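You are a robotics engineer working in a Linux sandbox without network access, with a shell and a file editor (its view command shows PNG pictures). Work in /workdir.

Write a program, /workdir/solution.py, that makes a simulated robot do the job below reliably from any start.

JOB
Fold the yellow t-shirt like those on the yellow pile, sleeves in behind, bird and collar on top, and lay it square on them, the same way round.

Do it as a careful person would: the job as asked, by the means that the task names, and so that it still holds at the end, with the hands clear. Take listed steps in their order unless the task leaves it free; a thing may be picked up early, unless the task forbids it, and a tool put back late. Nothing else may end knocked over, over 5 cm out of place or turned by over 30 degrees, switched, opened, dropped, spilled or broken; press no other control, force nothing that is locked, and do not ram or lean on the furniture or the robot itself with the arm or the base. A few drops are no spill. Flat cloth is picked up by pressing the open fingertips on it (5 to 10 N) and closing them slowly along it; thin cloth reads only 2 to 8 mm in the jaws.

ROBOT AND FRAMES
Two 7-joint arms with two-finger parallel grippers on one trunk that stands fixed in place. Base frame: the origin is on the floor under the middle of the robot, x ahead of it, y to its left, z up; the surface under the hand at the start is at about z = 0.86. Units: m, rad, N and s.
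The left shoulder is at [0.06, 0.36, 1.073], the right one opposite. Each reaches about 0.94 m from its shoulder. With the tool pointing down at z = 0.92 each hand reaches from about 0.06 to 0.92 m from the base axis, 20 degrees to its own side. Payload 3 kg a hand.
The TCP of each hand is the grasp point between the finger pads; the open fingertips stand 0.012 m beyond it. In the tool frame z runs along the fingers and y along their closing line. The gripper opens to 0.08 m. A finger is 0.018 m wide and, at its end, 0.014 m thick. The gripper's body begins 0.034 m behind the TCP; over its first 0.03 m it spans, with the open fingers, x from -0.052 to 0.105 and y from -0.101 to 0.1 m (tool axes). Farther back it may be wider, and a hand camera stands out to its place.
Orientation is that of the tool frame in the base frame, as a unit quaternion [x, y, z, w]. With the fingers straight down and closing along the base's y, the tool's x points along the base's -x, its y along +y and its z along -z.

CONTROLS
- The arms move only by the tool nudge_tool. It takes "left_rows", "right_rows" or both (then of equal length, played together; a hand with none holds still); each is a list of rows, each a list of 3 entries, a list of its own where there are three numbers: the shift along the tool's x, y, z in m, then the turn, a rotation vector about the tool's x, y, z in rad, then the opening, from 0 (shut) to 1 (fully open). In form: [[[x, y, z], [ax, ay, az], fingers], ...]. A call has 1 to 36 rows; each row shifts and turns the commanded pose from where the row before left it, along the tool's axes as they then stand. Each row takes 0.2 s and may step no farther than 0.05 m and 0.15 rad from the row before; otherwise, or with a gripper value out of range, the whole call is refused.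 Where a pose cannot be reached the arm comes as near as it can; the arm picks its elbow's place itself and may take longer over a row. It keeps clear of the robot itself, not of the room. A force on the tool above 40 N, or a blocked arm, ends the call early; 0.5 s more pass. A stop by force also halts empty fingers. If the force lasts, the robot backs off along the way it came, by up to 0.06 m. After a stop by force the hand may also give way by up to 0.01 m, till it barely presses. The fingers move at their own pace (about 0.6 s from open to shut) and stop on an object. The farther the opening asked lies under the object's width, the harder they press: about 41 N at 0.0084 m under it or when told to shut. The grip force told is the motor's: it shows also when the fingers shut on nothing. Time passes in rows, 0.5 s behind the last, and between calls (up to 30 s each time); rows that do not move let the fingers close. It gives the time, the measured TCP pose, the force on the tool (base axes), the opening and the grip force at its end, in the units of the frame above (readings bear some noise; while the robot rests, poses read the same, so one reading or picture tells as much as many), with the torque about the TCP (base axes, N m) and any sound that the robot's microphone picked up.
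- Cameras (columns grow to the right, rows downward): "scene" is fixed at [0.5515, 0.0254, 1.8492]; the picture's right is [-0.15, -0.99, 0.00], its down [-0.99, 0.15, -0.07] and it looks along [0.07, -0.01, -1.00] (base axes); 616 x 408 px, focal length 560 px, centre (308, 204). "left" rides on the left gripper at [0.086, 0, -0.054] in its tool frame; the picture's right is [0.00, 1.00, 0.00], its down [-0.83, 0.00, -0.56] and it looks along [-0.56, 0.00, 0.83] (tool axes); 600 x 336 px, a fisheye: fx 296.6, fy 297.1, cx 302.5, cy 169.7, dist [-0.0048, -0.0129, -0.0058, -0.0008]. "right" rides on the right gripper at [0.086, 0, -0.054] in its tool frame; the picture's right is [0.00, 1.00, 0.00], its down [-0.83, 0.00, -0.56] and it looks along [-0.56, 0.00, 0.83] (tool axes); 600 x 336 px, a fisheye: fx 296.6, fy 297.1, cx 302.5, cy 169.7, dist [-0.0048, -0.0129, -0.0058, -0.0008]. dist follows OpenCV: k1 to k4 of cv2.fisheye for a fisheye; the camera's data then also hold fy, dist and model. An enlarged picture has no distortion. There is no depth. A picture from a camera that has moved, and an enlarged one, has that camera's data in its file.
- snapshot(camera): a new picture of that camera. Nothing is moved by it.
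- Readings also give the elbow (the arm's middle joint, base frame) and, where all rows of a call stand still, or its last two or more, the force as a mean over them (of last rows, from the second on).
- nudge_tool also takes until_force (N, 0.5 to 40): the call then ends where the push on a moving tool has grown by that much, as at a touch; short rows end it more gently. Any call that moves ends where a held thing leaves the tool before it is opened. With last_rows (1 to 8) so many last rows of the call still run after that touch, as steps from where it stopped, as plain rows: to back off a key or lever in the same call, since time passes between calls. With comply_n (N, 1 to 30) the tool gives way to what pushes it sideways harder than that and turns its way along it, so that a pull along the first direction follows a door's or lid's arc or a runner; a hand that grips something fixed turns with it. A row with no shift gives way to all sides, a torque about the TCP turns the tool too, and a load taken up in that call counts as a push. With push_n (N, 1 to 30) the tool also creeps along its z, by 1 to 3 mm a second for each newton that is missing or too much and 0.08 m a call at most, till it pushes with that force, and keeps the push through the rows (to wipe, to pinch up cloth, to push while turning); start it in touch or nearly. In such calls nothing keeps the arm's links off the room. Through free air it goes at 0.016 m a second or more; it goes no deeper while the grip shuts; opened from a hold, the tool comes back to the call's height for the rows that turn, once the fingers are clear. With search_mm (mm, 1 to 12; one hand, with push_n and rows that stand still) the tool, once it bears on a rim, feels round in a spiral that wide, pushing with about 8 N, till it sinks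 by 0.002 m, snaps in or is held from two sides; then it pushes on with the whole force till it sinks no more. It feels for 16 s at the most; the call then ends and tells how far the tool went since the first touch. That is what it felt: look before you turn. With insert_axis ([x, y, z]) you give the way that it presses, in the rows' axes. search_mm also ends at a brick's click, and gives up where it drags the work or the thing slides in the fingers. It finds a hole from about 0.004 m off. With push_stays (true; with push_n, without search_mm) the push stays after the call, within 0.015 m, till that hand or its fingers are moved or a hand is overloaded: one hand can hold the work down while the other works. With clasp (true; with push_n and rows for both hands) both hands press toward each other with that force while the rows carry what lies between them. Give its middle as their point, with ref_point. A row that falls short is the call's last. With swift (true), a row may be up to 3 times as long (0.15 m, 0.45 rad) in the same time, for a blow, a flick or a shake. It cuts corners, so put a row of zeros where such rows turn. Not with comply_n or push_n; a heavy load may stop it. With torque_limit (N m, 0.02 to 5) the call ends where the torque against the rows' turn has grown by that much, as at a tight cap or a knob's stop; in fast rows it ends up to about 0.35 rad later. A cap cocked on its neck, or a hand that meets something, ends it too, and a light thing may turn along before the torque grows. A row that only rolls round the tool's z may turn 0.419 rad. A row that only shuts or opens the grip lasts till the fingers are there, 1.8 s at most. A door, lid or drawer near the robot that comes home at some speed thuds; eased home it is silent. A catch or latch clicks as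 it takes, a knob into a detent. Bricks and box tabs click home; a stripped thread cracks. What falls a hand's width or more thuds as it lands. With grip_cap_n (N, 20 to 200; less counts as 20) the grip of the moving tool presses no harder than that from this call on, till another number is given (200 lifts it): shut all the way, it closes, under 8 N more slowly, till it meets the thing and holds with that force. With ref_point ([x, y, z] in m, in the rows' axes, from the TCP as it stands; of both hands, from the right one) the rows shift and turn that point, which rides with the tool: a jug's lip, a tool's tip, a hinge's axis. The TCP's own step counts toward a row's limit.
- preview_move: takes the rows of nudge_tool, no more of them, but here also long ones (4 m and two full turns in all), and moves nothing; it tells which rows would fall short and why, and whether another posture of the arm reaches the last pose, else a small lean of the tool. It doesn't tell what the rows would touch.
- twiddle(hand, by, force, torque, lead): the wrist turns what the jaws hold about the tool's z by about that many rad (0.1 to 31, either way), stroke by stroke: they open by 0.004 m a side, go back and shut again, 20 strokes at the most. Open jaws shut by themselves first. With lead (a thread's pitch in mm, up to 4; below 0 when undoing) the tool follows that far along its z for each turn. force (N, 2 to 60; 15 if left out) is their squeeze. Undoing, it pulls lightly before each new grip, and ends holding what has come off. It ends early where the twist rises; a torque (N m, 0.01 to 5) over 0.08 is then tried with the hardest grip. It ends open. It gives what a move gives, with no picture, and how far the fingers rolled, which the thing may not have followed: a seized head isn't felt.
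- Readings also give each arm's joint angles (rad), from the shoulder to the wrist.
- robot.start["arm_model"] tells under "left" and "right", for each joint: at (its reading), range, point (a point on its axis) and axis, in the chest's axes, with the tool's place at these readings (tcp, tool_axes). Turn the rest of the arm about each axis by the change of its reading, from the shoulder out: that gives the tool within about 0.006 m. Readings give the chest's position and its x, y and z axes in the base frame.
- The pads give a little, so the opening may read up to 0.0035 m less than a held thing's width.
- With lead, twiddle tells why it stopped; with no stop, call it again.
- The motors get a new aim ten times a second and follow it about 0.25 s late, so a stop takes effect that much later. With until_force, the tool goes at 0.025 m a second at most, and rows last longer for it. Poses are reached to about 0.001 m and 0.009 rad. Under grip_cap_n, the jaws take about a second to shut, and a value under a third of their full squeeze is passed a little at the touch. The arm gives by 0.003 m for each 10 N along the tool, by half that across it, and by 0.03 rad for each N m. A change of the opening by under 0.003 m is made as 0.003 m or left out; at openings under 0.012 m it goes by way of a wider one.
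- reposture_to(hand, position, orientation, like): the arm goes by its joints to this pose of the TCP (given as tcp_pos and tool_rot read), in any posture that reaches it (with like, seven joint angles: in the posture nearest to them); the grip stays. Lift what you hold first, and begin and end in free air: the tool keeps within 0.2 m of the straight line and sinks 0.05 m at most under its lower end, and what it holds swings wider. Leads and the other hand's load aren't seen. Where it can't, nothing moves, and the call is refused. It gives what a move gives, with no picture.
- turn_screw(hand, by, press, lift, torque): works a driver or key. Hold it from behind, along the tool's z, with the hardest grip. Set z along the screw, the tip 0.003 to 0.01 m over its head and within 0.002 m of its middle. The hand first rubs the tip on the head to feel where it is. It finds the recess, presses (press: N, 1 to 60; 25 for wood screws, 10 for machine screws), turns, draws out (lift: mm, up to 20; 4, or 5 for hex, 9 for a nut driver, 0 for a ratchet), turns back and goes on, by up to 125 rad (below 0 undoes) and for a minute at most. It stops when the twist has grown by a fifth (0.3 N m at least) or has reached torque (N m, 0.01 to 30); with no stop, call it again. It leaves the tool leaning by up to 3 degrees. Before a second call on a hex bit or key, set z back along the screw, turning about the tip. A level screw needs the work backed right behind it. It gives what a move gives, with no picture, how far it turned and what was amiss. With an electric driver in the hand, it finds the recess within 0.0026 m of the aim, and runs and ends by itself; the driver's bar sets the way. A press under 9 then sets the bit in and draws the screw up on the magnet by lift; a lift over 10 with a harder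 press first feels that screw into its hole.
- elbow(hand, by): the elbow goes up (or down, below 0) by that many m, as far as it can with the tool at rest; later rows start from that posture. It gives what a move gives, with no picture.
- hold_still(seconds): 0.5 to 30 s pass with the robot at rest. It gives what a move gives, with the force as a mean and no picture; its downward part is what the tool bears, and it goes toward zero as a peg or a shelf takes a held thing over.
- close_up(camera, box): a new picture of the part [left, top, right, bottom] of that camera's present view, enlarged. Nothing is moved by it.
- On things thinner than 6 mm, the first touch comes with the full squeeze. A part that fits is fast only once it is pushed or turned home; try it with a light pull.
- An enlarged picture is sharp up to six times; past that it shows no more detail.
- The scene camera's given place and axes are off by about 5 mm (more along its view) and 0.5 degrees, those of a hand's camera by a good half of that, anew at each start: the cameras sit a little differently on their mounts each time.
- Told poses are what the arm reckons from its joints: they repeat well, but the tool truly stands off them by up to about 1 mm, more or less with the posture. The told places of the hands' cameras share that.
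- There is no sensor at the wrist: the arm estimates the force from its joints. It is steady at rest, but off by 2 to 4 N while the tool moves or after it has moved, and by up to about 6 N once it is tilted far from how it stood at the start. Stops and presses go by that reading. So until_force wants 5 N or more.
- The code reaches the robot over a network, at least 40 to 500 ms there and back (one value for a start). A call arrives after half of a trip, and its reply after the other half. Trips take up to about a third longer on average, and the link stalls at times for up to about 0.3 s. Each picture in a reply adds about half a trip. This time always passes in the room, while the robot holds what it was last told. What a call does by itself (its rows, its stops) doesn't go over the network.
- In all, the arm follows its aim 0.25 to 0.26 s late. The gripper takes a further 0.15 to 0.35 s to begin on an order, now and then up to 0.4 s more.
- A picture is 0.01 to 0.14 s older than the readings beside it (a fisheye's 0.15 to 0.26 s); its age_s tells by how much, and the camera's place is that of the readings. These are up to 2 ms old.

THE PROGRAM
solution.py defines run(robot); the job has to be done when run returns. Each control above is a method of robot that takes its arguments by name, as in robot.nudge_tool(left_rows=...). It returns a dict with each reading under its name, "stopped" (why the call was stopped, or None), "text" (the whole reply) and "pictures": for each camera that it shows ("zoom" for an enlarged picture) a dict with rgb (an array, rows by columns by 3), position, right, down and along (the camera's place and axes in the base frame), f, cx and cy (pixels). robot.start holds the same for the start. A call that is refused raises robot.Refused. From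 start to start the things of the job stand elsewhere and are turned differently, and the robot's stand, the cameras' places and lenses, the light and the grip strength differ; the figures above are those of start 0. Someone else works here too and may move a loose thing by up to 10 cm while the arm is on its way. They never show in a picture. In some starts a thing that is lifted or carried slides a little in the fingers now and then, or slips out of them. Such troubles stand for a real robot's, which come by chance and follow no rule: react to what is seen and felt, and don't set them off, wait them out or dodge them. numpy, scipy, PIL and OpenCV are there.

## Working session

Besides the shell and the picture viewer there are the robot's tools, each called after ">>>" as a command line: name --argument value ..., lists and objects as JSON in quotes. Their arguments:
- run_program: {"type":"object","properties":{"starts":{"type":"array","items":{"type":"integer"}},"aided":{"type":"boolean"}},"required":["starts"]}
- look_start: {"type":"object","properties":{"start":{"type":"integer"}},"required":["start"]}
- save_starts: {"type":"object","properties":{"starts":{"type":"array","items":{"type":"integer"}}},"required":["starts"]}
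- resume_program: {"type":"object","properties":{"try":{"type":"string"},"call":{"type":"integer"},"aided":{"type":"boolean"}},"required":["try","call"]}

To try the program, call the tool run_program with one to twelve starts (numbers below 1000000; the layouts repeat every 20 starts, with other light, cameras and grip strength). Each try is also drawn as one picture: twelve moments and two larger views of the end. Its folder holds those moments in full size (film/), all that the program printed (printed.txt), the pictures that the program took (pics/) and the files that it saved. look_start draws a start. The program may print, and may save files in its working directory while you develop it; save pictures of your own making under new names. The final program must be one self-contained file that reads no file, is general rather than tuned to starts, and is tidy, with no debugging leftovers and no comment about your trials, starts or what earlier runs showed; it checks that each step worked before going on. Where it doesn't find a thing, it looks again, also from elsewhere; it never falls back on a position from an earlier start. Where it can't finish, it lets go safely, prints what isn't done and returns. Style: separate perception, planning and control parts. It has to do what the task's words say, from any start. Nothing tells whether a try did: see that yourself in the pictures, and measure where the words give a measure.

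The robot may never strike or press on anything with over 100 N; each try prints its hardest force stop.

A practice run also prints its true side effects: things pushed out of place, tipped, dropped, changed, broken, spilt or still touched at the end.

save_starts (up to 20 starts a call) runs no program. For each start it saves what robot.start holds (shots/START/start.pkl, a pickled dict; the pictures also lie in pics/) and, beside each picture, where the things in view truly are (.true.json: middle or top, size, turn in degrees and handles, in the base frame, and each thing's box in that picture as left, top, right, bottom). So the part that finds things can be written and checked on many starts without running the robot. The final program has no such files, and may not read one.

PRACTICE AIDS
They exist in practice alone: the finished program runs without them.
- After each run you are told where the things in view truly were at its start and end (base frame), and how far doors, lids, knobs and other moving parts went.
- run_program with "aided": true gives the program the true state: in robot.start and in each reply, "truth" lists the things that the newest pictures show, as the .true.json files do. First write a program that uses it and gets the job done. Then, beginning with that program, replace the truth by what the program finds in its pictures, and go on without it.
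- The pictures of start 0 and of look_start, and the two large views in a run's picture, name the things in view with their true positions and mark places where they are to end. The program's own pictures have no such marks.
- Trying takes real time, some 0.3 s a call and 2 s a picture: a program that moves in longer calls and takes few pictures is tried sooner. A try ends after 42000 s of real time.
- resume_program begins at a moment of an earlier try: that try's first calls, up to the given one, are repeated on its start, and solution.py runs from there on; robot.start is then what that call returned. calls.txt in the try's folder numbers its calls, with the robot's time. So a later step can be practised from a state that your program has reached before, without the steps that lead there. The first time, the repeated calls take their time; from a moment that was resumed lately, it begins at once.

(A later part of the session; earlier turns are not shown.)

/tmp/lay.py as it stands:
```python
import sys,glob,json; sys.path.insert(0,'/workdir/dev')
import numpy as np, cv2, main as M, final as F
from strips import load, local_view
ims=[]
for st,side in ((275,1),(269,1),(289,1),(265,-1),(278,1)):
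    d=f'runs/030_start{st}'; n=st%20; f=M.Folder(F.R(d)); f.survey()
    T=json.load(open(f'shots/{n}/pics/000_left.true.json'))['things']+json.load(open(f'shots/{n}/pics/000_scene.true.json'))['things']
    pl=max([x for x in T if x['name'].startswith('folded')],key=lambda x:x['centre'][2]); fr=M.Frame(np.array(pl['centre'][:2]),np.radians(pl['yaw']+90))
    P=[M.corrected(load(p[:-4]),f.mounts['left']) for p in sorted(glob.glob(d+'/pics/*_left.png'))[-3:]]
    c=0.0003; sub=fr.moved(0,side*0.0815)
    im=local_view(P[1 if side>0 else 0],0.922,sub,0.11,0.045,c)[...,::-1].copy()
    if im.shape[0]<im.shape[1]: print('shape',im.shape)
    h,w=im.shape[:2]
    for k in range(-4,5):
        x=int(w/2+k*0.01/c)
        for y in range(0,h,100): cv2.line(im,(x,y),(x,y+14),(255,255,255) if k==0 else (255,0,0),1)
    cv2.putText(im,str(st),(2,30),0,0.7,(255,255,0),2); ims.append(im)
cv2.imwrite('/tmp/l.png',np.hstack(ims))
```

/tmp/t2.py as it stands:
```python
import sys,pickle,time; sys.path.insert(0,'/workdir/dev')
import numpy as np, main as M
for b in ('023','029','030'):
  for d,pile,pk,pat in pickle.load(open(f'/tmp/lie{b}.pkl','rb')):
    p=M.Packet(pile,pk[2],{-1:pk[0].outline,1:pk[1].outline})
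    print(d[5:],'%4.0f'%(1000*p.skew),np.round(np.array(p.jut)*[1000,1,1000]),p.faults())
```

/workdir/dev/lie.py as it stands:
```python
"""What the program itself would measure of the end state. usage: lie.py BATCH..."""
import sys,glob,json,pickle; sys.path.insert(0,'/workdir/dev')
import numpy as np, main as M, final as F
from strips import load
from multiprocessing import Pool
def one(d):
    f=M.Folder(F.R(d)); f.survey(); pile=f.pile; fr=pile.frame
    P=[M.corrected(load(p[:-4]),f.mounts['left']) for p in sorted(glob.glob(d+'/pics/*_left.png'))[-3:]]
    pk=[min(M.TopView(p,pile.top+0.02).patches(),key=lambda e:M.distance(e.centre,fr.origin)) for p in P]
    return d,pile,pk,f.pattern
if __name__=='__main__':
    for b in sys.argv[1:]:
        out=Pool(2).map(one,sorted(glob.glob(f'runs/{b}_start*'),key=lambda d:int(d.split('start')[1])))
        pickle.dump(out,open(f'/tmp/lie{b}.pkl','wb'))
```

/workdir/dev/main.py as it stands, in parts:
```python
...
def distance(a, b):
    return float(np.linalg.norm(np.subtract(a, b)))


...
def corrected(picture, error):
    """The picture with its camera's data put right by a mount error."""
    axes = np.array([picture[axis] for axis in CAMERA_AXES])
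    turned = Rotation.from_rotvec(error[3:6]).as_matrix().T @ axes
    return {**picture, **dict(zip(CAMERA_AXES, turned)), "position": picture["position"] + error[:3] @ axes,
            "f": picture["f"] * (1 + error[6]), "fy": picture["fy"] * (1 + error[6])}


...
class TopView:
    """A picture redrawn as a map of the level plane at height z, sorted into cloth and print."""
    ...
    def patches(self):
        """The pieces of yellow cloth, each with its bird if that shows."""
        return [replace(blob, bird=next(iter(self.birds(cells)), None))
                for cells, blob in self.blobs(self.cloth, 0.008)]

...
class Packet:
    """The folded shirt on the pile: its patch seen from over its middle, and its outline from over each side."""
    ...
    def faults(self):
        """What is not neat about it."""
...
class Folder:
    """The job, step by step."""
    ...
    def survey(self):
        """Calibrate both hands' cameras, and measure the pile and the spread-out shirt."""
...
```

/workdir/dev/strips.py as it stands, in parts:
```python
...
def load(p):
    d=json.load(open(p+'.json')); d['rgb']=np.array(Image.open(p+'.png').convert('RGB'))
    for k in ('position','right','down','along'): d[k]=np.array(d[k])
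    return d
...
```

View /tmp/x.png

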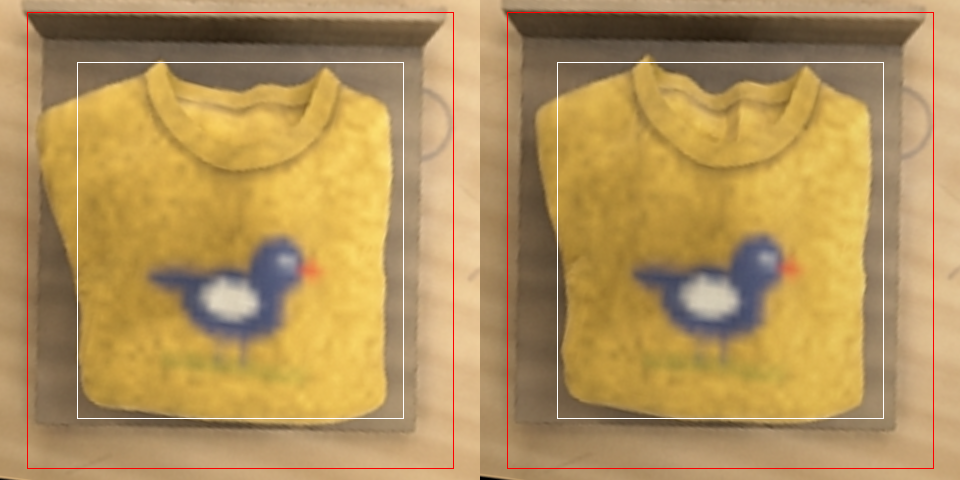

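>>> run_program --starts '[300,301,302,303,306,307,308,310,311,312,315,318]'

```text
start 300: the program ran to its end; ended at 234 s after 135 calls; force stops 0; side effects: none; picture: runs/038_start300/film.png
truly, at the start (base frame, m): yellow t-shirt middle [0.642, -0.181, 0.862], its own corners (two of the hem, then the upper outer ends) [[0.484, -0.018, 0.862], [0.441, -0.284, 0.865], [0.695, -0.401, 0.863], [0.762, 0.012, 0.863]], the middle of its top edge [0.801, -0.206, 0.862], 100% lying open; folded yellow t-shirt middle [0.588, 0.285, 0.898], turned -109.0 degrees; folded yellow t-shirt middle [0.596, 0.279, 0.878], turned -111.0 degrees; shirt pile board middle [0.599, 0.286, 0.881], turned -110.0 degrees
truly, at the end (base frame, m): yellow t-shirt middle [0.577, 0.288, 0.92], its own corners (two of the hem, then the upper outer ends) [[0.657, 0.287, 0.92], [0.634, 0.191, 0.92], [0.621, 0.31, 0.924], [0.601, 0.25, 0.913]], the middle of its top edge [0.657, 0.252, 0.91], 29% lying open; folded yellow t-shirt middle [0.588, 0.285, 0.898], turned -109.0 degrees; folded yellow t-shirt middle [0.596, 0.279, 0.878], turned -111.0 degrees; shirt pile board middle [0.599, 0.286, 0.881], turned -110.0 degrees; separated paint bottle middle [0.88, 0.25, 0.908], turned 90.0 degrees; blunt pencil middle [0.851, 0.35, 0.864], turned -84.0 degrees; separated paint bottle middle [0.88, 0.18, 0.908], turned 90.0 degrees; blunt pencil middle [0.851, 0.39, 0.864], turned -87.0 degrees; blunt pencil middle [0.851, 0.43, 0.864], turned -90.0 degrees; airbrush colour cup middle [0.88, 0.07, 0.876], turned 90.0 degrees; airbrush colour cup middle [0.88, 0.01, 0.876], turned 90.0 degrees
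truly, parts that move: paint shaker switch turns from 0 (shut) to 36 (open) degrees: -0 at the start, -0 to -0 on the way, -0 at the end; ultrasonic run key slides from 0 (shut) to 4 (open) mm: -0 at the start, -0 to -0 on the way, -0 at the end; paint shaker cup turns from 0 (shut) to 360 (open) degrees: -0 at the start, -0 to -0 on the way, -0 at the end; painting bench top far left drawer slides from 0 (shut) to 601 (open) mm: 0 at the start, 0 to 0 on the way, 0 at the end; shavings drawer slides from 0 (shut) to 78 (open) mm: 0 at the start, 0 to 0 on the way, 0 at the end; painting bench bottom far left drawer slides from 0 (shut) to 601 (open) mm: 0 at the start, 0 to 0 on the way, 0 at the end
Done: the shirt lies folded on the pile.

start 301: the program ran to its end; ended at 295 s after 164 calls; force stops 0; side effects: none; picture: runs/038_start301/film.png
truly, at the start (base frame, m): yellow t-shirt middle [0.635, -0.18, 0.862], its own corners (two of the hem, then the upper outer ends) [[0.819, -0.313, 0.862], [0.816, -0.043, 0.865], [0.545, 0.028, 0.863], [0.55, -0.39, 0.863]], the middle of its top edge [0.474, -0.182, 0.862], 100% lying open; folded yellow t-shirt middle [0.591, 0.331, 0.898], turned -85.0 degrees; folded yellow t-shirt middle [0.6, 0.338, 0.878], turned -88.0 degrees; shirt pile board middle [0.6, 0.337, 0.881], turned -86.0 degrees; separated paint bottle middle [0.88, 0.25, 0.908], turned 90.0 degrees; separated paint bottle middle [0.88, 0.18, 0.908], turned 90.0 degrees; blunt pencil middle [0.851, 0.35, 0.864], turned -84.0 degrees; blunt pencil middle [0.851, 0.39, 0.864], turned -87.0 degrees; blunt pencil middle [0.851, 0.43, 0.864], turned -90.0 degrees
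truly, at the end (base frame, m): yellow t-shirt middle [0.585, 0.338, 0.919], its own corners (two of the hem, then the upper outer ends) [[0.652, 0.391, 0.921], [0.661, 0.307, 0.919], [0.624, 0.365, 0.919], [0.646, 0.336, 0.916]], the middle of its top edge [0.675, 0.348, 0.911], 29% lying open; folded yellow t-shirt middle [0.591, 0.332, 0.898], turned -85.0 degrees; folded yellow t-shirt middle [0.6, 0.338, 0.878], turned -88.0 degrees; shirt pile board middle [0.6, 0.337, 0.881], turned -86.0 degrees; blunt pencil middle [0.851, 0.35, 0.864], turned -84.0 degrees; separated paint bottle middle [0.88, 0.25, 0.908], turned 90.0 degrees; blunt pencil middle [0.851, 0.39, 0.864], turned -87.0 degrees; blunt pencil middle [0.851, 0.43, 0.864], turned -90.0 degrees; separated paint bottle middle [0.88, 0.18, 0.908], turned 90.0 degrees; airbrush colour cup middle [0.88, 0.07, 0.876], turned 90.0 degrees
truly, parts that move: ultrasonic run key slides from 0 (shut) to 4 (open) mm: -0 at the start, -0 to -0 on the way, -0 at the end; paint shaker switch turns from 0 (shut) to 36 (open) degrees: -0 at the start, -0 to -0 on the way, -0 at the end; paint shaker cup turns from 0 (shut) to 360 (open) degrees: -0 at the start, -0 to -0 on the way, -0 at the end; shavings drawer slides from 0 (shut) to 78 (open) mm: 0 at the start, 0 to 0 on the way, 0 at the end
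Done: the shirt lies folded on the pile.

start 302: the program ran to its end; ended at 289 s after 134 calls; force stops 0; side effects: none; picture: runs/038_start302/film.png
truly, at the start (base frame, m): yellow t-shirt middle [0.642, -0.18, 0.862], its own corners (two of the hem, then the upper outer ends) [[0.462, -0.042, 0.862], [0.458, -0.311, 0.865], [0.727, -0.39, 0.863], [0.733, 0.028, 0.863]], the middle of its top edge [0.803, -0.182, 0.862], 100% lying open; folded yellow t-shirt middle [0.587, 0.3, 0.898], turned -66.0 degrees; folded yellow t-shirt middle [0.593, 0.312, 0.878], turned -69.0 degrees; shirt pile board middle [0.595, 0.309, 0.881], turned -67.0 degrees
truly, at the end (base frame, m): yellow t-shirt middle [0.58, 0.299, 0.919], its own corners (two of the hem, then the upper outer ends) [[0.638, 0.36, 0.917], [0.667, 0.302, 0.92], [0.599, 0.338, 0.924], [0.635, 0.312, 0.914]], the middle of its top edge [0.664, 0.325, 0.914], 29% lying open; folded yellow t-shirt middle [0.588, 0.3, 0.898], turned -66.0 degrees; folded yellow t-shirt middle [0.593, 0.312, 0.878], turned -69.0 degrees; shirt pile board middle [0.595, 0.309, 0.881], turned -67.0 degrees; separated paint bottle middle [0.88, 0.25, 0.908], turned 90.0 degrees; blunt pencil middle [0.851, 0.35, 0.864], turned -84.0 degrees; blunt pencil middle [0.851, 0.39, 0.864], turned -87.0 degrees; separated paint bottle middle [0.88, 0.18, 0.908], turned 90.0 degrees; blunt pencil middle [0.851, 0.43, 0.864], turned -90.0 degrees; airbrush colour cup middle [0.88, 0.07, 0.876], turned 90.0 degrees
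truly, parts that move: paint shaker switch turns from 0 (shut) to 36 (open) degrees: -0 at the start, -0 to -0 on the way, -0 at the end; ultrasonic run key slides from 0 (shut) to 4 (open) mm: -0 at the start, -0 to -0 on the way, -0 at the end; paint shaker cup turns from 0 (shut) to 360 (open) degrees: -0 at the start, -0 to -0 on the way, -0 at the end; painting bench top left drawer slides from 0 (shut) to 601 (open) mm: 0 at the start, 0 to 0 on the way, 0 at the end; painting bench bottom left drawer slides from 0 (shut) to 601 (open) mm: 0 at the start, 0 to 0 on the way, 0 at the end; painting bench top far left drawer slides from 0 (shut) to 601 (open) mm: 0 at the start, 0 to 0 on the way, 0 at the end; painting bench bottom far left drawer slides from 0 (shut) to 601 (open) mm: 0 at the start, 0 to 0 on the way, 0 at the end; shavings drawer slides from 0 (shut) to 78 (open) mm: 0 at the start, 0 to 0 on the way, 0 at the end
Done: the shirt lies folded on the pile.

start 303: the program ran to its end; ended at 254 s after 134 calls; force stops 0; side effects: none; picture: runs/038_start303/film.png
truly, at the start (base frame, m): yellow t-shirt middle [0.642, -0.18, 0.862], its own corners (two of the hem, then the upper outer ends) [[0.452, -0.056, 0.862], [0.469, -0.325, 0.865], [0.743, -0.383, 0.863], [0.717, 0.035, 0.863]], the middle of its top edge [0.803, -0.17, 0.862], 100% lying open; folded yellow t-shirt middle [0.591, 0.313, 0.898], turned -102.0 degrees; folded yellow t-shirt middle [0.599, 0.307, 0.878], turned -104.0 degrees; shirt pile board middle [0.602, 0.316, 0.881], turned -103.0 degrees; separated paint bottle middle [0.88, 0.25, 0.908], turned 90.0 degrees; blunt pencil middle [0.851, 0.35, 0.864], turned -84.0 degrees; blunt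 pencil middle [0.851, 0.39, 0.864], turned -87.0 degrees; separated paint bottle middle [0.88, 0.18, 0.908], turned 90.0 degrees
truly, at the end (base frame, m): yellow t-shirt middle [0.575, 0.319, 0.92], its own corners (two of the hem, then the upper outer ends) [[0.665, 0.349, 0.917], [0.647, 0.268, 0.918], [0.616, 0.324, 0.926], [0.603, 0.296, 0.913]], the middle of its top edge [0.658, 0.297, 0.911], 28% lying open; folded yellow t-shirt middle [0.591, 0.313, 0.898], turned -102.0 degrees; folded yellow t-shirt middle [0.599, 0.308, 0.878], turned -104.0 degrees; shirt pile board middle [0.602, 0.316, 0.881], turned -103.0 degrees; separated paint bottle middle [0.88, 0.25, 0.908], turned 90.0 degrees; blunt pencil middle [0.851, 0.35, 0.864], turned -84.0 degrees; blunt pencil middle [0.851, 0.39, 0.864], turned -87.0 degrees; blunt pencil middle [0.851, 0.43, 0.864], turned -90.0 degrees; separated paint bottle middle [0.88, 0.18, 0.908], turned 90.0 degrees; airbrush colour cup middle [0.88, 0.07, 0.876], turned 90.0 degrees
truly, parts that move: paint shaker switch turns from 0 (shut) to 36 (open) degrees: -0 at the start, -0 to -0 on the way, -0 at the end; ultrasonic run key slides from 0 (shut) to 4 (open) mm: -0 at the start, -0 to -0 on the way, -0 at the end; paint shaker cup turns from 0 (shut) to 360 (open) degrees: -0 at the start, -0 to -0 on the way, -0 at the end; painting bench top left drawer slides from 0 (shut) to 601 (open) mm: 0 at the start, 0 to 0 on the way, 0 at the end; painting bench bottom left drawer slides from 0 (shut) to 601 (open) mm: 0 at the start, 0 to 0 on the way, 0 at the end; painting bench top far left drawer slides from 0 (shut) to 601 (open) mm: 0 at the start, 0 to 0 on the way, 0 at the end; painting bench bottom far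 left drawer slides from 0 (shut) to 601 (open) mm: 0 at the start, 0 to 0 on the way, 0 at the end; shavings drawer slides from 0 (shut) to 78 (open) mm: 0 at the start, 0 to 0 on the way, 0 at the end
Done: the shirt lies folded on the pile.

start 306: the program ran to its end; ended at 238 s after 134 calls; force stops 0; side effects: none; picture: runs/038_start306/film.png
truly, at the start (base frame, m): yellow t-shirt middle [0.635, -0.179, 0.862], its own corners (two of the hem, then the upper outer ends) [[0.802, -0.333, 0.862], [0.831, -0.065, 0.865], [0.57, 0.038, 0.863], [0.525, -0.378, 0.863]], the middle of its top edge [0.475, -0.162, 0.862], 100% lying open; folded yellow t-shirt middle [0.578, 0.256, 0.898], turned -98.0 degrees; folded yellow t-shirt middle [0.586, 0.251, 0.878], turned -101.0 degrees; shirt pile board middle [0.589, 0.259, 0.881], turned -100.0 degrees; airbrush colour cup middle [0.88, 0.01, 0.876], turned 90.0 degrees; airbrush colour cup middle [0.88, 0.07, 0.876], turned 90.0 degrees; ultrasonic run key middle [0.971, -0.042, 0.89], slid to -0.0 (shut 0.0, open 0.004)
truly, at the end (base frame, m): yellow t-shirt middle [0.575, 0.257, 0.922], its own corners (two of the hem, then the upper outer ends) [[0.65, 0.273, 0.921], [0.643, 0.214, 0.916], [0.628, 0.271, 0.92], [0.623, 0.225, 0.923]], the middle of its top edge [0.655, 0.24, 0.91], 28% lying open; folded yellow t-shirt middle [0.578, 0.256, 0.898], turned -98.0 degrees; folded yellow t-shirt middle [0.586, 0.251, 0.878], turned -101.0 degrees; shirt pile board middle [0.589, 0.259, 0.881], turned -100.0 degrees; separated paint bottle middle [0.88, 0.25, 0.908], turned 90.0 degrees; separated paint bottle middle [0.88, 0.18, 0.908], turned 90.0 degrees; blunt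 pencil middle [0.851, 0.35, 0.864], turned -84.0 degrees; blunt pencil middle [0.851, 0.39, 0.864], turned -87.0 degrees; blunt pencil middle [0.851, 0.43, 0.864], turned -90.0 degrees; airbrush colour cup middle [0.88, 0.07, 0.876], turned 90.0 degrees; airbrush colour cup middle [0.88, 0.01, 0.876], turned 90.0 degrees
truly, parts that move: ultrasonic run key slides from 0 (shut) to 4 (open) mm: -0 at the start, -0 to -0 on the way, -0 at the end; paint shaker switch turns from 0 (shut) to 36 (open) degrees: -0 at the start, -0 to -0 on the way, -0 at the end; painting bench top far left drawer slides from 0 (shut) to 601 (open) mm: 0 at the start, 0 to 0 on the way, 0 at the end; shavings drawer slides from 0 (shut) to 78 (open) mm: 0 at the start, 0 to 0 on the way, 0 at the end; painting bench bottom far left drawer slides from 0 (shut) to 601 (open) mm: 0 at the start, 0 to 0 on the way, 0 at the end
Done: the shirt lies folded on the pile.

start 307: the program ran to its end; ended at 241 s after 135 calls; force stops 0; side effects: none; picture: runs/038_start307/film.png
truly, at the start (base frame, m): yellow t-shirt middle [0.642, -0.181, 0.862], its own corners (two of the hem, then the upper outer ends) [[0.482, -0.02, 0.862], [0.442, -0.287, 0.865], [0.698, -0.4, 0.863], [0.76, 0.013, 0.863]], the middle of its top edge [0.801, -0.204, 0.862], 100% lying open; folded yellow t-shirt middle [0.583, 0.246, 0.898], turned -73.0 degrees; folded yellow t-shirt middle [0.591, 0.258, 0.878], turned -76.0 degrees; shirt pile board middle [0.592, 0.254, 0.881], turned -75.0 degrees; blunt pencil middle [0.851, 0.35, 0.864], turned -84.0 degrees; separated paint bottle middle [0.88, 0.25, 0.908], turned 90.0 degrees; blunt pencil middle [0.851, 0.39, 0.864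], turned -87.0 degrees; blunt pencil middle [0.851, 0.43, 0.864], turned -90.0 degrees
truly, at the end (base frame, m): yellow t-shirt middle [0.577, 0.245, 0.919], its own corners (two of the hem, then the upper outer ends) [[0.631, 0.331, 0.913], [0.655, 0.239, 0.918], [0.62, 0.271, 0.916], [0.621, 0.241, 0.914]], the middle of its top edge [0.669, 0.262, 0.91], 31% lying open; folded yellow t-shirt middle [0.584, 0.246, 0.898], turned -73.0 degrees; folded yellow t-shirt middle [0.591, 0.258, 0.878], turned -76.0 degrees; shirt pile board middle [0.592, 0.254, 0.881], turned -75.0 degrees; separated paint bottle middle [0.88, 0.25, 0.908], turned 90.0 degrees; separated paint bottle middle [0.88, 0.18, 0.908], turned 90.0 degrees; blunt pencil middle [0.851, 0.35, 0.864], turned -84.0 degrees; blunt pencil middle [0.851, 0.39, 0.864], turned -87.0 degrees; blunt pencil middle [0.851, 0.43, 0.864], turned -90.0 degrees; airbrush colour cup middle [0.88, 0.07, 0.876], turned 90.0 degrees; airbrush colour cup middle [0.88, 0.01, 0.876], turned 90.0 degrees
truly, parts that move: ultrasonic run key slides from 0 (shut) to 4 (open) mm: -0 at the start, -0 to -0 on the way, -0 at the end; paint shaker switch turns from 0 (shut) to 36 (open) degrees: -0 at the start, -0 to -0 on the way, -0 at the end; paint shaker cup turns from 0 (shut) to 360 (open) degrees: -0 at the start, -0 to -0 on the way, -0 at the end; painting bench top far left drawer slides from 0 (shut) to 601 (open) mm: 0 at the start, 0 to 0 on the way, 0 at the end; painting bench bottom far left drawer slides from 0 (shut) to 601 (open) mm: 0 at the start, 0 to 0 on the way, 0 at the end
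Done: the shirt lies folded on the pile.

start 308: the program ran to its end; ended at 233 s after 136 calls; force stops 0; side effects: none; picture: runs/038_start308/film.png
truly, at the start (base frame, m): yellow t-shirt middle [0.635, -0.179, 0.862], its own corners (two of the hem, then the upper outer ends) [[0.793, -0.342, 0.862], [0.837, -0.076, 0.865], [0.583, 0.041, 0.863], [0.514, -0.371, 0.863]], the middle of its top edge [0.476, -0.153, 0.862], 100% lying open; folded yellow t-shirt middle [0.598, 0.319, 0.898], turned -80.0 degrees; folded yellow t-shirt middle [0.607, 0.33, 0.878], turned -83.0 degrees; shirt pile board middle [0.608, 0.326, 0.881], turned -81.0 degrees; separated paint bottle middle [0.88, 0.25, 0.908], turned 90.0 degrees; blunt pencil middle [0.851, 0.35, 0.864], turned -84.0 degrees; blunt pencil middle [0.851, 0.39, 0.864], turned -87.0 degrees; separated paint bottle middle [0.88, 0.18, 0.908], turned 90.0 degrees; blunt pencil middle [0.851, 0.43, 0.864], turned -90.0 degrees
truly, at the end (base frame, m): yellow t-shirt middle [0.594, 0.319, 0.919], its own corners (two of the hem, then the upper outer ends) [[0.667, 0.383, 0.914], [0.674, 0.26, 0.915], [0.629, 0.343, 0.92], [0.652, 0.327, 0.914]], the middle of its top edge [0.684, 0.327, 0.91], 31% lying open; folded yellow t-shirt middle [0.599, 0.32, 0.898], turned -80.0 degrees; folded yellow t-shirt middle [0.607, 0.33, 0.878], turned -83.0 degrees; shirt pile board middle [0.608, 0.326, 0.881], turned -81.0 degrees; separated paint bottle middle [0.88, 0.25, 0.908], turned 90.0 degrees; blunt pencil middle [0.851, 0.35, 0.864], turned -84.0 degrees; blunt pencil middle [0.851, 0.39, 0.864], turned -87.0 degrees; blunt pencil middle [0.851, 0.43, 0.864], turned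 -90.0 degrees; separated paint bottle middle [0.88, 0.18, 0.908], turned 90.0 degrees; airbrush colour cup middle [0.88, 0.07, 0.876], turned 90.0 degrees
truly, parts that move: paint shaker switch turns from 0 (shut) to 36 (open) degrees: -0 at the start, -0 to -0 on the way, -0 at the end; ultrasonic run key slides from 0 (shut) to 4 (open) mm: -0 at the start, -0 to -0 on the way, -0 at the end; paint shaker cup turns from 0 (shut) to 360 (open) degrees: -0 at the start, -0 to -0 on the way, -0 at the end; shavings drawer slides from 0 (shut) to 78 (open) mm: 0 at the start, 0 to 0 on the way, 0 at the end
Done: the shirt lies folded on the pile.

start 310: the program ran to its end; ended at 279 s after 134 calls; force stops 0; side effects: none; picture: runs/038_start310/film.png
truly, at the start (base frame, m): yellow t-shirt middle [0.642, -0.18, 0.862], its own corners (two of the hem, then the upper outer ends) [[0.47, -0.032, 0.862], [0.451, -0.301, 0.865], [0.714, -0.395, 0.863], [0.745, 0.022, 0.863]], the middle of its top edge [0.803, -0.192, 0.862], 100% lying open; folded yellow t-shirt middle [0.552, 0.231, 0.898], turned -89.0 degrees; folded yellow t-shirt middle [0.56, 0.233, 0.878], turned -92.0 degrees; shirt pile board middle [0.563, 0.236, 0.881], turned -91.0 degrees
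truly, at the end (base frame, m): yellow t-shirt middle [0.542, 0.231, 0.921], its own corners (two of the hem, then the upper outer ends) [[0.628, 0.271, 0.921], [0.629, 0.167, 0.917], [0.564, 0.253, 0.926], [0.579, 0.191, 0.923]], the middle of its top edge [0.627, 0.232, 0.913], 27% lying open; folded yellow t-shirt middle [0.554, 0.231, 0.898], turned -89.0 degrees; folded yellow t-shirt middle [0.562, 0.234, 0.878], turned -91.0 degrees; shirt pile board middle [0.564, 0.236, 0.881], turned -90.0 degrees; separated paint bottle middle [0.88, 0.25, 0.908], turned 90.0 degrees; separated paint bottle middle [0.88, 0.18, 0.908], turned 90.0 degrees; blunt pencil middle [0.851, 0.35, 0.864], turned -84.0 degrees; blunt pencil middle [0.851, 0.39, 0.864], turned -87.0 degrees; airbrush colour cup middle [0.88, 0.07, 0.876], turned 90.0 degrees; blunt pencil middle [0.851, 0.43, 0.864], turned -90.0 degrees; airbrush colour cup middle [0.88, 0.01, 0.876], turned 90.0 degrees
truly, parts that move: ultrasonic run key slides from 0 (shut) to 4 (open) mm: -0 at the start, -0 to -0 on the way, -0 at the end; paint shaker switch turns from 0 (shut) to 36 (open) degrees: -0 at the start, -0 to -0 on the way, -0 at the end; paint shaker cup turns from 0 (shut) to 360 (open) degrees: -0 at the start, -0 to -0 on the way, -0 at the end; painting bench top far left drawer slides from 0 (shut) to 601 (open) mm: 0 at the start, 0 to 0 on the way, 0 at the end; painting bench bottom far left drawer slides from 0 (shut) to 601 (open) mm: 0 at the start, 0 to 0 on the way, 0 at the end
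Done: the shirt lies folded on the pile.

start 311: the program ran to its end; ended at 225 s after 136 calls; force stops 0; side effects: none; picture: runs/038_start311/film.png
truly, at the start (base frame, m): yellow t-shirt middle [0.635, -0.18, 0.862], its own corners (two of the hem, then the upper outer ends) [[0.815, -0.318, 0.862], [0.819, -0.048, 0.865], [0.551, 0.031, 0.863], [0.544, -0.388, 0.863]], the middle of its top edge [0.474, -0.177, 0.862], 100% lying open; folded yellow t-shirt middle [0.546, 0.288, 0.898], turned -80.0 degrees; folded yellow t-shirt middle [0.555, 0.298, 0.878], turned -83.0 degrees; shirt pile board middle [0.556, 0.294, 0.881], turned -81.0 degrees; separated paint bottle middle [0.88, 0.25, 0.908], turned 90.0 degrees; blunt pencil middle [0.851, 0.35, 0.864], turned -84.0 degrees; blunt pencil middle [0.851, 0.39, 0.864], turned -87.0 degrees; separated paint bottle middle [0.88, 0.18, 0.908], turned 90.0 degrees; blunt pencil middle [0.851, 0.43, 0.864], turned -90.0 degrees
truly, at the end (base frame, m): yellow t-shirt middle [0.534, 0.287, 0.921], its own corners (two of the hem, then the upper outer ends) [[0.6, 0.323, 0.921], [0.616, 0.247, 0.917], [0.576, 0.286, 0.927], [0.576, 0.294, 0.929]], the middle of its top edge [0.617, 0.299, 0.91], 30% lying open; folded yellow t-shirt middle [0.547, 0.288, 0.898], turned -80.0 degrees; folded yellow t-shirt middle [0.555, 0.298, 0.878], turned -83.0 degrees; shirt pile board middle [0.556, 0.294, 0.881], turned -81.0 degrees; separated paint bottle middle [0.88, 0.25, 0.908], turned 90.0 degrees; blunt pencil middle [0.851, 0.35, 0.864], turned -84.0 degrees; separated paint bottle middle [0.88, 0.18, 0.908], turned 90.0 degrees; blunt pencil middle [0.851, 0.39, 0.864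], turned -87.0 degrees; blunt pencil middle [0.851, 0.43, 0.864], turned -90.0 degrees; airbrush colour cup middle [0.88, 0.07, 0.876], turned 90.0 degrees
truly, parts that move: ultrasonic run key slides from 0 (shut) to 4 (open) mm: -0 at the start, -0 to -0 on the way, -0 at the end; paint shaker switch turns from 0 (shut) to 36 (open) degrees: -0 at the start, -0 to -0 on the way, -0 at the end; painting bench top far left drawer slides from 0 (shut) to 601 (open) mm: 0 at the start, 0 to 0 on the way, 0 at the end; paint shaker cup turns from 0 (shut) to 360 (open) degrees: -0 at the start, -0 to -0 on the way, -0 at the end; painting bench bottom far left drawer slides from 0 (shut) to 601 (open) mm: 0 at the start, 0 to 0 on the way, 0 at the end
Done: the shirt lies folded on the pile.

start 312: the program ran to its end; ended at 231 s after 134 calls; force stops 0; side effects: none; picture: runs/038_start312/film.png
truly, at the start (base frame, m): yellow t-shirt middle [0.635, -0.18, 0.862], its own corners (two of the hem, then the upper outer ends) [[0.835, -0.287, 0.862], [0.795, -0.02, 0.865], [0.517, 0.014, 0.863], [0.579, -0.4, 0.863]], the middle of its top edge [0.476, -0.204, 0.862], 100% lying open; folded yellow t-shirt middle [0.582, 0.321, 0.898], turned -82.0 degrees; folded yellow t-shirt middle [0.591, 0.33, 0.878], turned -84.0 degrees; shirt pile board middle [0.592, 0.327, 0.881], turned -83.0 degrees; airbrush colour cup middle [0.88, 0.01, 0.876], turned 90.0 degrees; airbrush colour cup middle [0.88, 0.07, 0.876], turned 90.0 degrees; separated paint bottle middle [0.88, 0.25, 0.908], turned 90.0 degrees; ultrasonic run key middle [0.971, -0.042, 0.89], slid to -0.0 (shut 0.0, open 0.004); separated paint bottle middle [0.88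, 0.18, 0.908], turned 90.0 degrees; blunt pencil middle [0.851, 0.35, 0.864], turned -84.0 degrees; blunt pencil middle [0.851, 0.39, 0.864], turned -87.0 degrees; blunt pencil middle [0.851, 0.43, 0.864], turned -90.0 degrees
truly, at the end (base frame, m): yellow t-shirt middle [0.574, 0.321, 0.92], its own corners (two of the hem, then the upper outer ends) [[0.642, 0.36, 0.914], [0.647, 0.266, 0.914], [0.614, 0.311, 0.915], [0.615, 0.304, 0.918]], the middle of its top edge [0.668, 0.336, 0.909], 30% lying open; folded yellow t-shirt middle [0.582, 0.321, 0.898], turned -82.0 degrees; folded yellow t-shirt middle [0.591, 0.33, 0.878], turned -84.0 degrees; shirt pile board middle [0.592, 0.327, 0.881], turned -83.0 degrees; blunt pencil middle [0.851, 0.35, 0.864], turned -84.0 degrees; separated paint bottle middle [0.88, 0.25, 0.908], turned 90.0 degrees; blunt pencil middle [0.851, 0.39, 0.864], turned -87.0 degrees; blunt pencil middle [0.851, 0.43, 0.864], turned -90.0 degrees; separated paint bottle middle [0.88, 0.18, 0.908], turned 90.0 degrees; airbrush colour cup middle [0.88, 0.07, 0.876], turned 90.0 degrees
truly, parts that move: ultrasonic run key slides from 0 (shut) to 4 (open) mm: -0 at the start, -0 to -0 on the way, -0 at the end; paint shaker switch turns from 0 (shut) to 36 (open) degrees: -0 at the start, -0 to -0 on the way, -0 at the end; paint shaker cup turns from 0 (shut) to 360 (open) degrees: -0 at the start, -0 to -0 on the way, -0 at the end; painting bench top left drawer slides from 0 (shut) to 601 (open) mm: 0 at the start, 0 to 0 on the way, 0 at the end; painting bench bottom left drawer slides from 0 (shut) to 601 (open) mm: 0 at the start, 0 to 0 on the way, 0 at the end; painting bench top far left drawer slides from 0 (shut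) to 601 (open) mm: 0 at the start, 0 to 0 on the way, 0 at the end; painting bench bottom far left drawer slides from 0 (shut) to 601 (open) mm: 0 at the start, 0 to 0 on the way, 0 at the end; shavings drawer slides from 0 (shut) to 78 (open) mm: 0 at the start, 0 to 0 on the way, 0 at the end
Done: the shirt lies folded on the pile.

start 315: the program ran to its end; ended at 293 s after 136 calls; force stops 0; side effects: none; picture: runs/038_start315/film.png
truly, at the start (base frame, m): yellow t-shirt middle [0.642, -0.18, 0.862], its own corners (two of the hem, then the upper outer ends) [[0.451, -0.058, 0.862], [0.47, -0.326, 0.865], [0.744, -0.382, 0.863], [0.715, 0.035, 0.863]], the middle of its top edge [0.803, -0.168, 0.862], 100% lying open; folded yellow t-shirt middle [0.59, 0.274, 0.898], turned -77.0 degrees; folded yellow t-shirt middle [0.598, 0.285, 0.878], turned -79.0 degrees; shirt pile board middle [0.599, 0.281, 0.881], turned -78.0 degrees
truly, at the end (base frame, m): yellow t-shirt middle [0.58, 0.272, 0.921], its own corners (two of the hem, then the upper outer ends) [[0.656, 0.32, 0.917], [0.665, 0.272, 0.92], [0.6, 0.311, 0.921], [0.62, 0.242, 0.922]], the middle of its top edge [0.665, 0.294, 0.917], 26% lying open; folded yellow t-shirt middle [0.591, 0.274, 0.898], turned -77.0 degrees; folded yellow t-shirt middle [0.598, 0.285, 0.878], turned -79.0 degrees; shirt pile board middle [0.599, 0.281, 0.881], turned -78.0 degrees; separated paint bottle middle [0.88, 0.25, 0.908], turned 90.0 degrees; separated paint bottle middle [0.88, 0.18, 0.908], turned 90.0 degrees; blunt pencil middle [0.851, 0.35, 0.864], turned -84.0 degrees; blunt pencil middle [0.851, 0.39, 0.864], turned -87.0 degrees; blunt pencil middle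 [0.851, 0.43, 0.864], turned -90.0 degrees; airbrush colour cup middle [0.88, 0.07, 0.876], turned 90.0 degrees; airbrush colour cup middle [0.88, 0.01, 0.876], turned 90.0 degrees
truly, parts that move: paint shaker switch turns from 0 (shut) to 36 (open) degrees: -0 at the start, -0 to -0 on the way, -0 at the end; ultrasonic run key slides from 0 (shut) to 4 (open) mm: -0 at the start, -0 to -0 on the way, -0 at the end; painting bench top left drawer slides from 0 (shut) to 601 (open) mm: 0 at the start, 0 to 0 on the way, 0 at the end; painting bench bottom left drawer slides from 0 (shut) to 601 (open) mm: 0 at the start, 0 to 0 on the way, 0 at the end; painting bench top far left drawer slides from 0 (shut) to 601 (open) mm: 0 at the start, 0 to 0 on the way, 0 at the end; painting bench bottom far left drawer slides from 0 (shut) to 601 (open) mm: 0 at the start, 0 to 0 on the way, 0 at the end; paint shaker cup turns from 0 (shut) to 360 (open) degrees: -0 at the start, -0 to -0 on the way, -0 at the end; shavings drawer slides from 0 (shut) to 78 (open) mm: 0 at the start, 0 to 0 on the way, 0 at the end
Done: the shirt lies folded on the pile.

start 318: the program ran to its end; ended at 261 s after 134 calls; force stops 0; side effects: none; picture: runs/038_start318/film.png
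truly, at the start (base frame, m): yellow t-shirt middle [0.635, -0.179, 0.862], its own corners (two of the hem, then the upper outer ends) [[0.804, -0.33, 0.862], [0.829, -0.062, 0.865], [0.567, 0.037, 0.863], [0.528, -0.38, 0.863]], the middle of its top edge [0.475, -0.165, 0.862], 100% lying open; folded yellow t-shirt middle [0.577, 0.3, 0.898], turned -76.0 degrees; folded yellow t-shirt middle [0.585, 0.312, 0.878], turned -78.0 degrees; shirt pile board middle [0.586, 0.308, 0.881], turned -77.0 degrees; separated paint bottle middle [0.88, 0.25, 0.908], turned 90.0 degrees; blunt pencil middle [0.851, 0.35, 0.864], turned -84.0 degrees; separated paint bottle middle [0.88, 0.18, 0.908], turned 90.0 degrees; blunt pencil middle [0.851, 0.39, 0.864], turned -87.0 degrees; blunt pencil middle [0.851, 0.43, 0.864], turned -90.0 degrees; airbrush colour cup middle [0.88, 0.01, 0.876], turned 90.0 degrees; airbrush colour cup middle [0.88, 0.07, 0.876], turned 90.0 degrees
truly, at the end (base frame, m): yellow t-shirt middle [0.569, 0.301, 0.92], its own corners (two of the hem, then the upper outer ends) [[0.633, 0.345, 0.918], [0.65, 0.28, 0.917], [0.605, 0.333, 0.925], [0.629, 0.287, 0.921]], the middle of its top edge [0.654, 0.314, 0.91], 28% lying open; folded yellow t-shirt middle [0.577, 0.3, 0.898], turned -76.0 degrees; folded yellow t-shirt middle [0.585, 0.312, 0.878], turned -78.0 degrees; shirt pile board middle [0.586, 0.308, 0.881], turned -77.0 degrees; separated paint bottle middle [0.88, 0.25, 0.908], turned 90.0 degrees; blunt pencil middle [0.851, 0.35, 0.864], turned -84.0 degrees; blunt pencil middle [0.851, 0.39, 0.864], turned -87.0 degrees; separated paint bottle middle [0.88, 0.18, 0.908], turned 90.0 degrees; blunt pencil middle [0.851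, 0.43, 0.864], turned -90.0 degrees; airbrush colour cup middle [0.88, 0.07, 0.876], turned 90.0 degrees
truly, parts that move: ultrasonic run key slides from 0 (shut) to 4 (open) mm: -0 at the start, -0 to -0 on the way, -0 at the end; paint shaker switch turns from 0 (shut) to 36 (open) degrees: -0 at the start, -0 to -0 on the way, -0 at the end; paint shaker cup turns from 0 (shut) to 360 (open) degrees: -0 at the start, -0 to -0 on the way, -0 at the end; painting bench top far left drawer slides from 0 (shut) to 601 (open) mm: 0 at the start, 0 to 0 on the way, 0 at the end; shavings drawer slides from 0 (shut) to 78 (open) mm: 0 at the start, 0 to 0 on the way, 0 at the end; painting bench bottom far left drawer slides from 0 (shut) to 601 (open) mm: 0 at the start, 0 to 0 on the way, 0 at the end
Done: the shirt lies folded on the pile.
```

```bash
cd /workdir && python dev/final.py 038 2>&1 | tail -30; python dev/lie.py 038; sed -i "s/('023','029','030')/sys.argv[1:]/" /tmp/t2.py; python /tmp/t2.py 038
```

```text
start300 pile 173x157 looks 3 strip [150, 147, 139] | size 179x161 turn -2° over pile (collar,fold,left,right) [-5  7  2  6] beyond own 7 bird [-31  -1] 
      len wid fill side 2-98 widths turn 181 163 86 8 12 148 146 152 157 -2
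start301 pile 170x157 looks 3 strip [150, 144, 137] | size 181x164 turn 5° over pile (collar,fold,left,right) [-1  3 17 -4] beyond own 7 bird [-23   3] 
      len wid fill side 2-98 widths turn 183 166 86 7 12 143 146 157 164 5
start302 pile 174x159 looks 3 strip [158, 148, 145] | size 181x175 turn 2° over pile (collar,fold,left,right) [ 1  0 14  3] beyond own 10 bird [-27  -1] 
      len wid fill side 2-98 widths turn 183 177 83 10 13 148 149 161 174 2
start303 pile 173x158 looks 3 strip [159, 148, 135] | size 179x163 turn 1° over pile (collar,fold,left,right) [-11  11   7  -3] beyond own 7 bird [-38   1] 
      len wid fill side 2-98 widths turn 180 164 86 8 11 148 150 154 159 1
start306 pile 171x156 looks 3 strip [149, 140, 131] | size 181x156 turn -2° over pile (collar,fold,left,right) [0 1 3 1] beyond own 7 bird [-19  -4] 
      len wid fill side 2-98 widths turn 182 157 84 6 12 137 140 144 156 -2
start307 pile 172x160 looks 3 strip [154, 148, 139] | size 184x177 turn 1° over pile (collar,fold,left,right) [ 5  0 14  6] beyond own 7 bird [-23  -3] 
      len wid fill side 2-98 widths turn 186 179 83 7 14 151 158 175 176 1
start308 pile 173x160 looks 3 strip [160, 147, 137] | size 183x181 turn 0° over pile (collar,fold,left,right) [ 5  0 14 11] beyond own 10 bird [-20  -2] 
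      len wid fill side 2-98 widths turn 185 183 82 11 13 149 151 166 182 0
start310 pile 172x158 looks 3 strip [152, 141, 128] | size 179x157 turn -0° over pile (collar,fold,left,right) [0 2 2 1] beyond own 7 bird [-33  -2] 
      len wid fill side 2-98 widths turn 181 158 85 6 14 140 141 147 155 0
start311 pile 172x158 looks 3 strip [162, 158, 153] | size 177x167 turn 1° over pile (collar,fold,left,right) [-7  5  7  0] beyond own 4 bird [-29   2] 
      len wid fill side 2-98 widths turn 179 168 86 4 13 159 156 161 168 1
start312 pile 174x160 looks 3 strip [158, 151, 143] | size 188x168 turn -3° over pile (collar,fold,left,right) [3 5 6 5] beyond own 6 bird [-21   5] 
      len wid fill side 2-98 widths turn 189 170 87 6 13 154 157 161 169 -3
start315 pile 172x158 looks 3 strip [149, 135, 127] | size 178x152 turn 3° over pile (collar,fold,left,right) [ 1  3  3 -2] beyond own 5 bird [-33  -4] 
      len wid fill side 2-98 widths turn 181 154 88 5 12 135 141 149 153 3
start318 pile 172x159 looks 3 strip [149, 140, 135] | size 178x164 turn -1° over pile (collar,fold,left,right) [-3  4  4  0] beyond own 7 bird [-26   0] 
      len wid fill side 2-98 widths turn 181 166 84 8 13 144 144 154 162 -1
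038_start300  -10 [10. -1. 63.] []
038_start301   10 [19.  1. 43.] []
038_start302  -10 [14.  1. 57.] []
038_start303   -3 [ 9.  1. 54.] []
038_start306   -5 [ 6.  1. 11.] []
038_start307  -10 [15.  1. 54.] []
038_start308   -8 [15.  1. 51.] []
038_start310   -0 [ 6.  1. 28.] []
038_start311   -4 [ 9.  1. 46.] []
038_start312    1 [ 9. -1. 47.] []
038_start315    4 [ 5.  1. 17.] []
038_start318   -6 [ 5.  1. 57.] []
```

View /tmp/m.png

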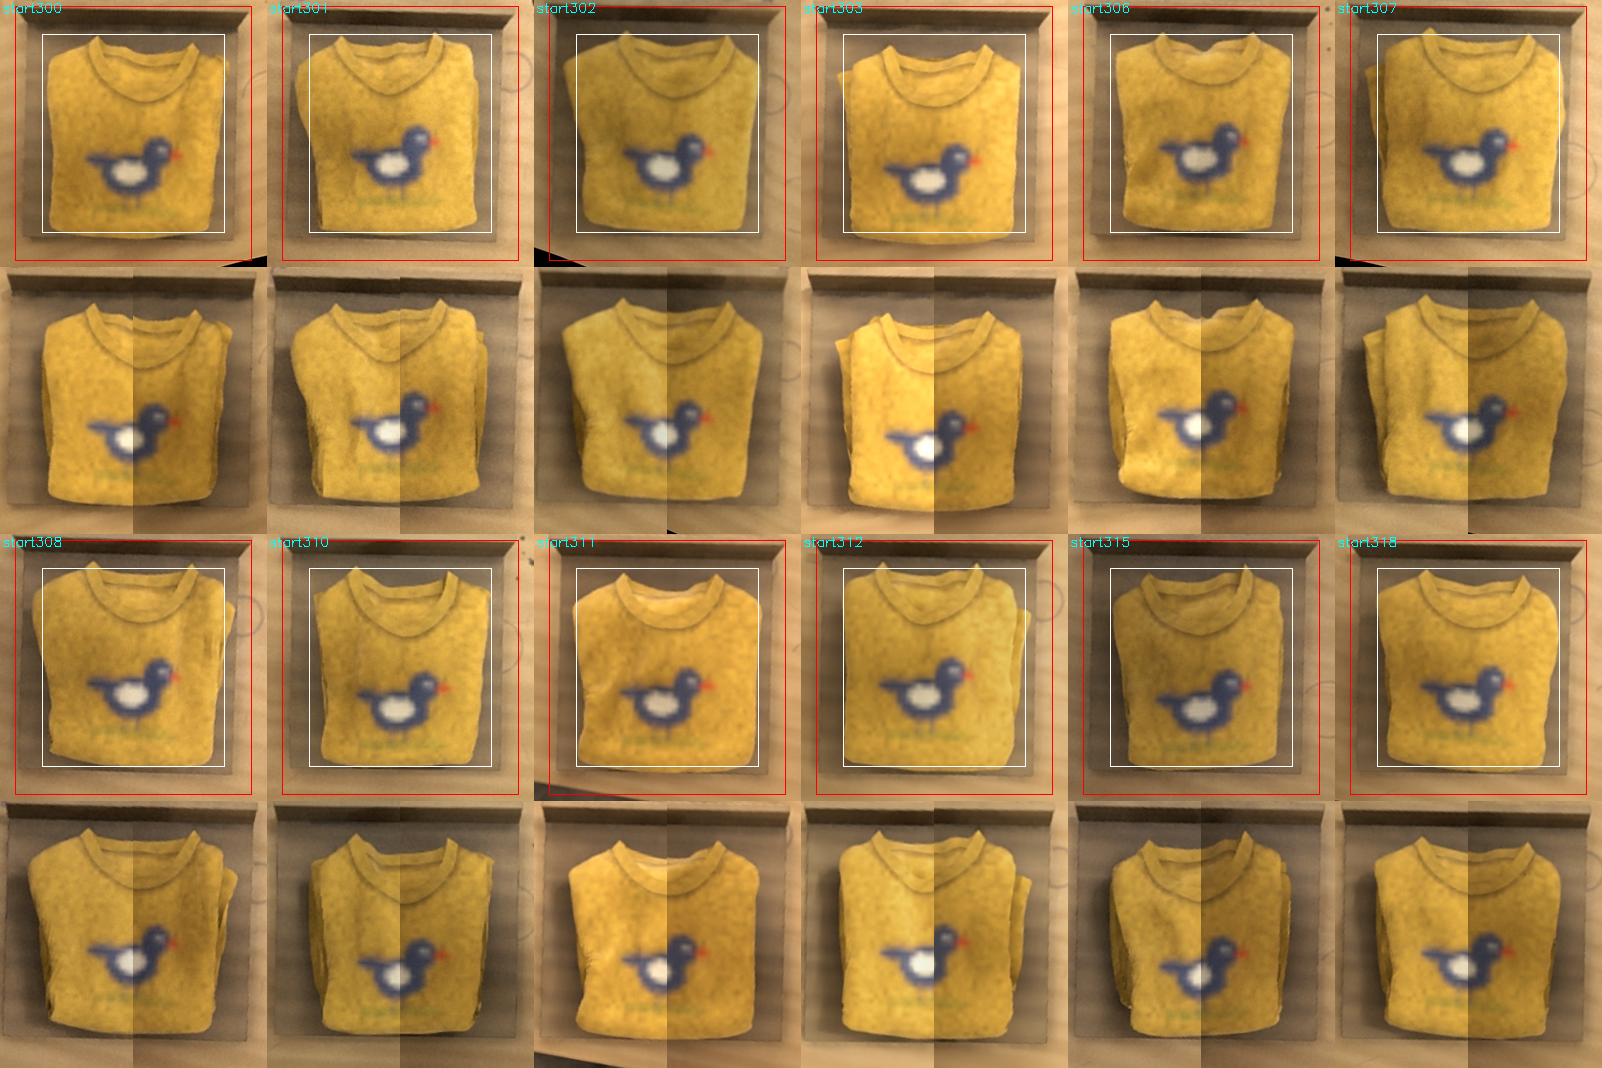

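```bash
cd /workdir && sed -i "s/for st,side in .*/for st,side in ((303,1),(307,1),(308,-1),(312,-1),(300,-1)):/; s/030_start/038_start/" /tmp/lay.py && python /tmp/lay.py && python - <<'EOF'
import sys,glob; sys.path.insert(0,'/workdir/dev')
import numpy as np, main as M, final as F
from strips import load
d='runs/038_start301'; f=M.Folder(F.R(d)); f.survey(); pile=f.pile
L=sorted(glob.glob(d+'/pics/*_left.png'))
for k in (L[-6:-3],L[-3:]):
    pk=[min(M.TopView(M.corrected(load(p[:-4]),f.mounts['left']),pile.top+0.02).patches(),key=lambda e:M.distance(e.centre,pile.frame.origin)) for p in k]
    p=M.Packet(pile,pk[2],{-1:pk[0].outline,1:pk[1].outline}); print(round(1000*p.skew),np.round(np.array(p.jut)*[1000,1,1000]),p.faults())
EOF
```

```text
9 [22.  1. 50.] []
10 [19.  1. 43.] []
```

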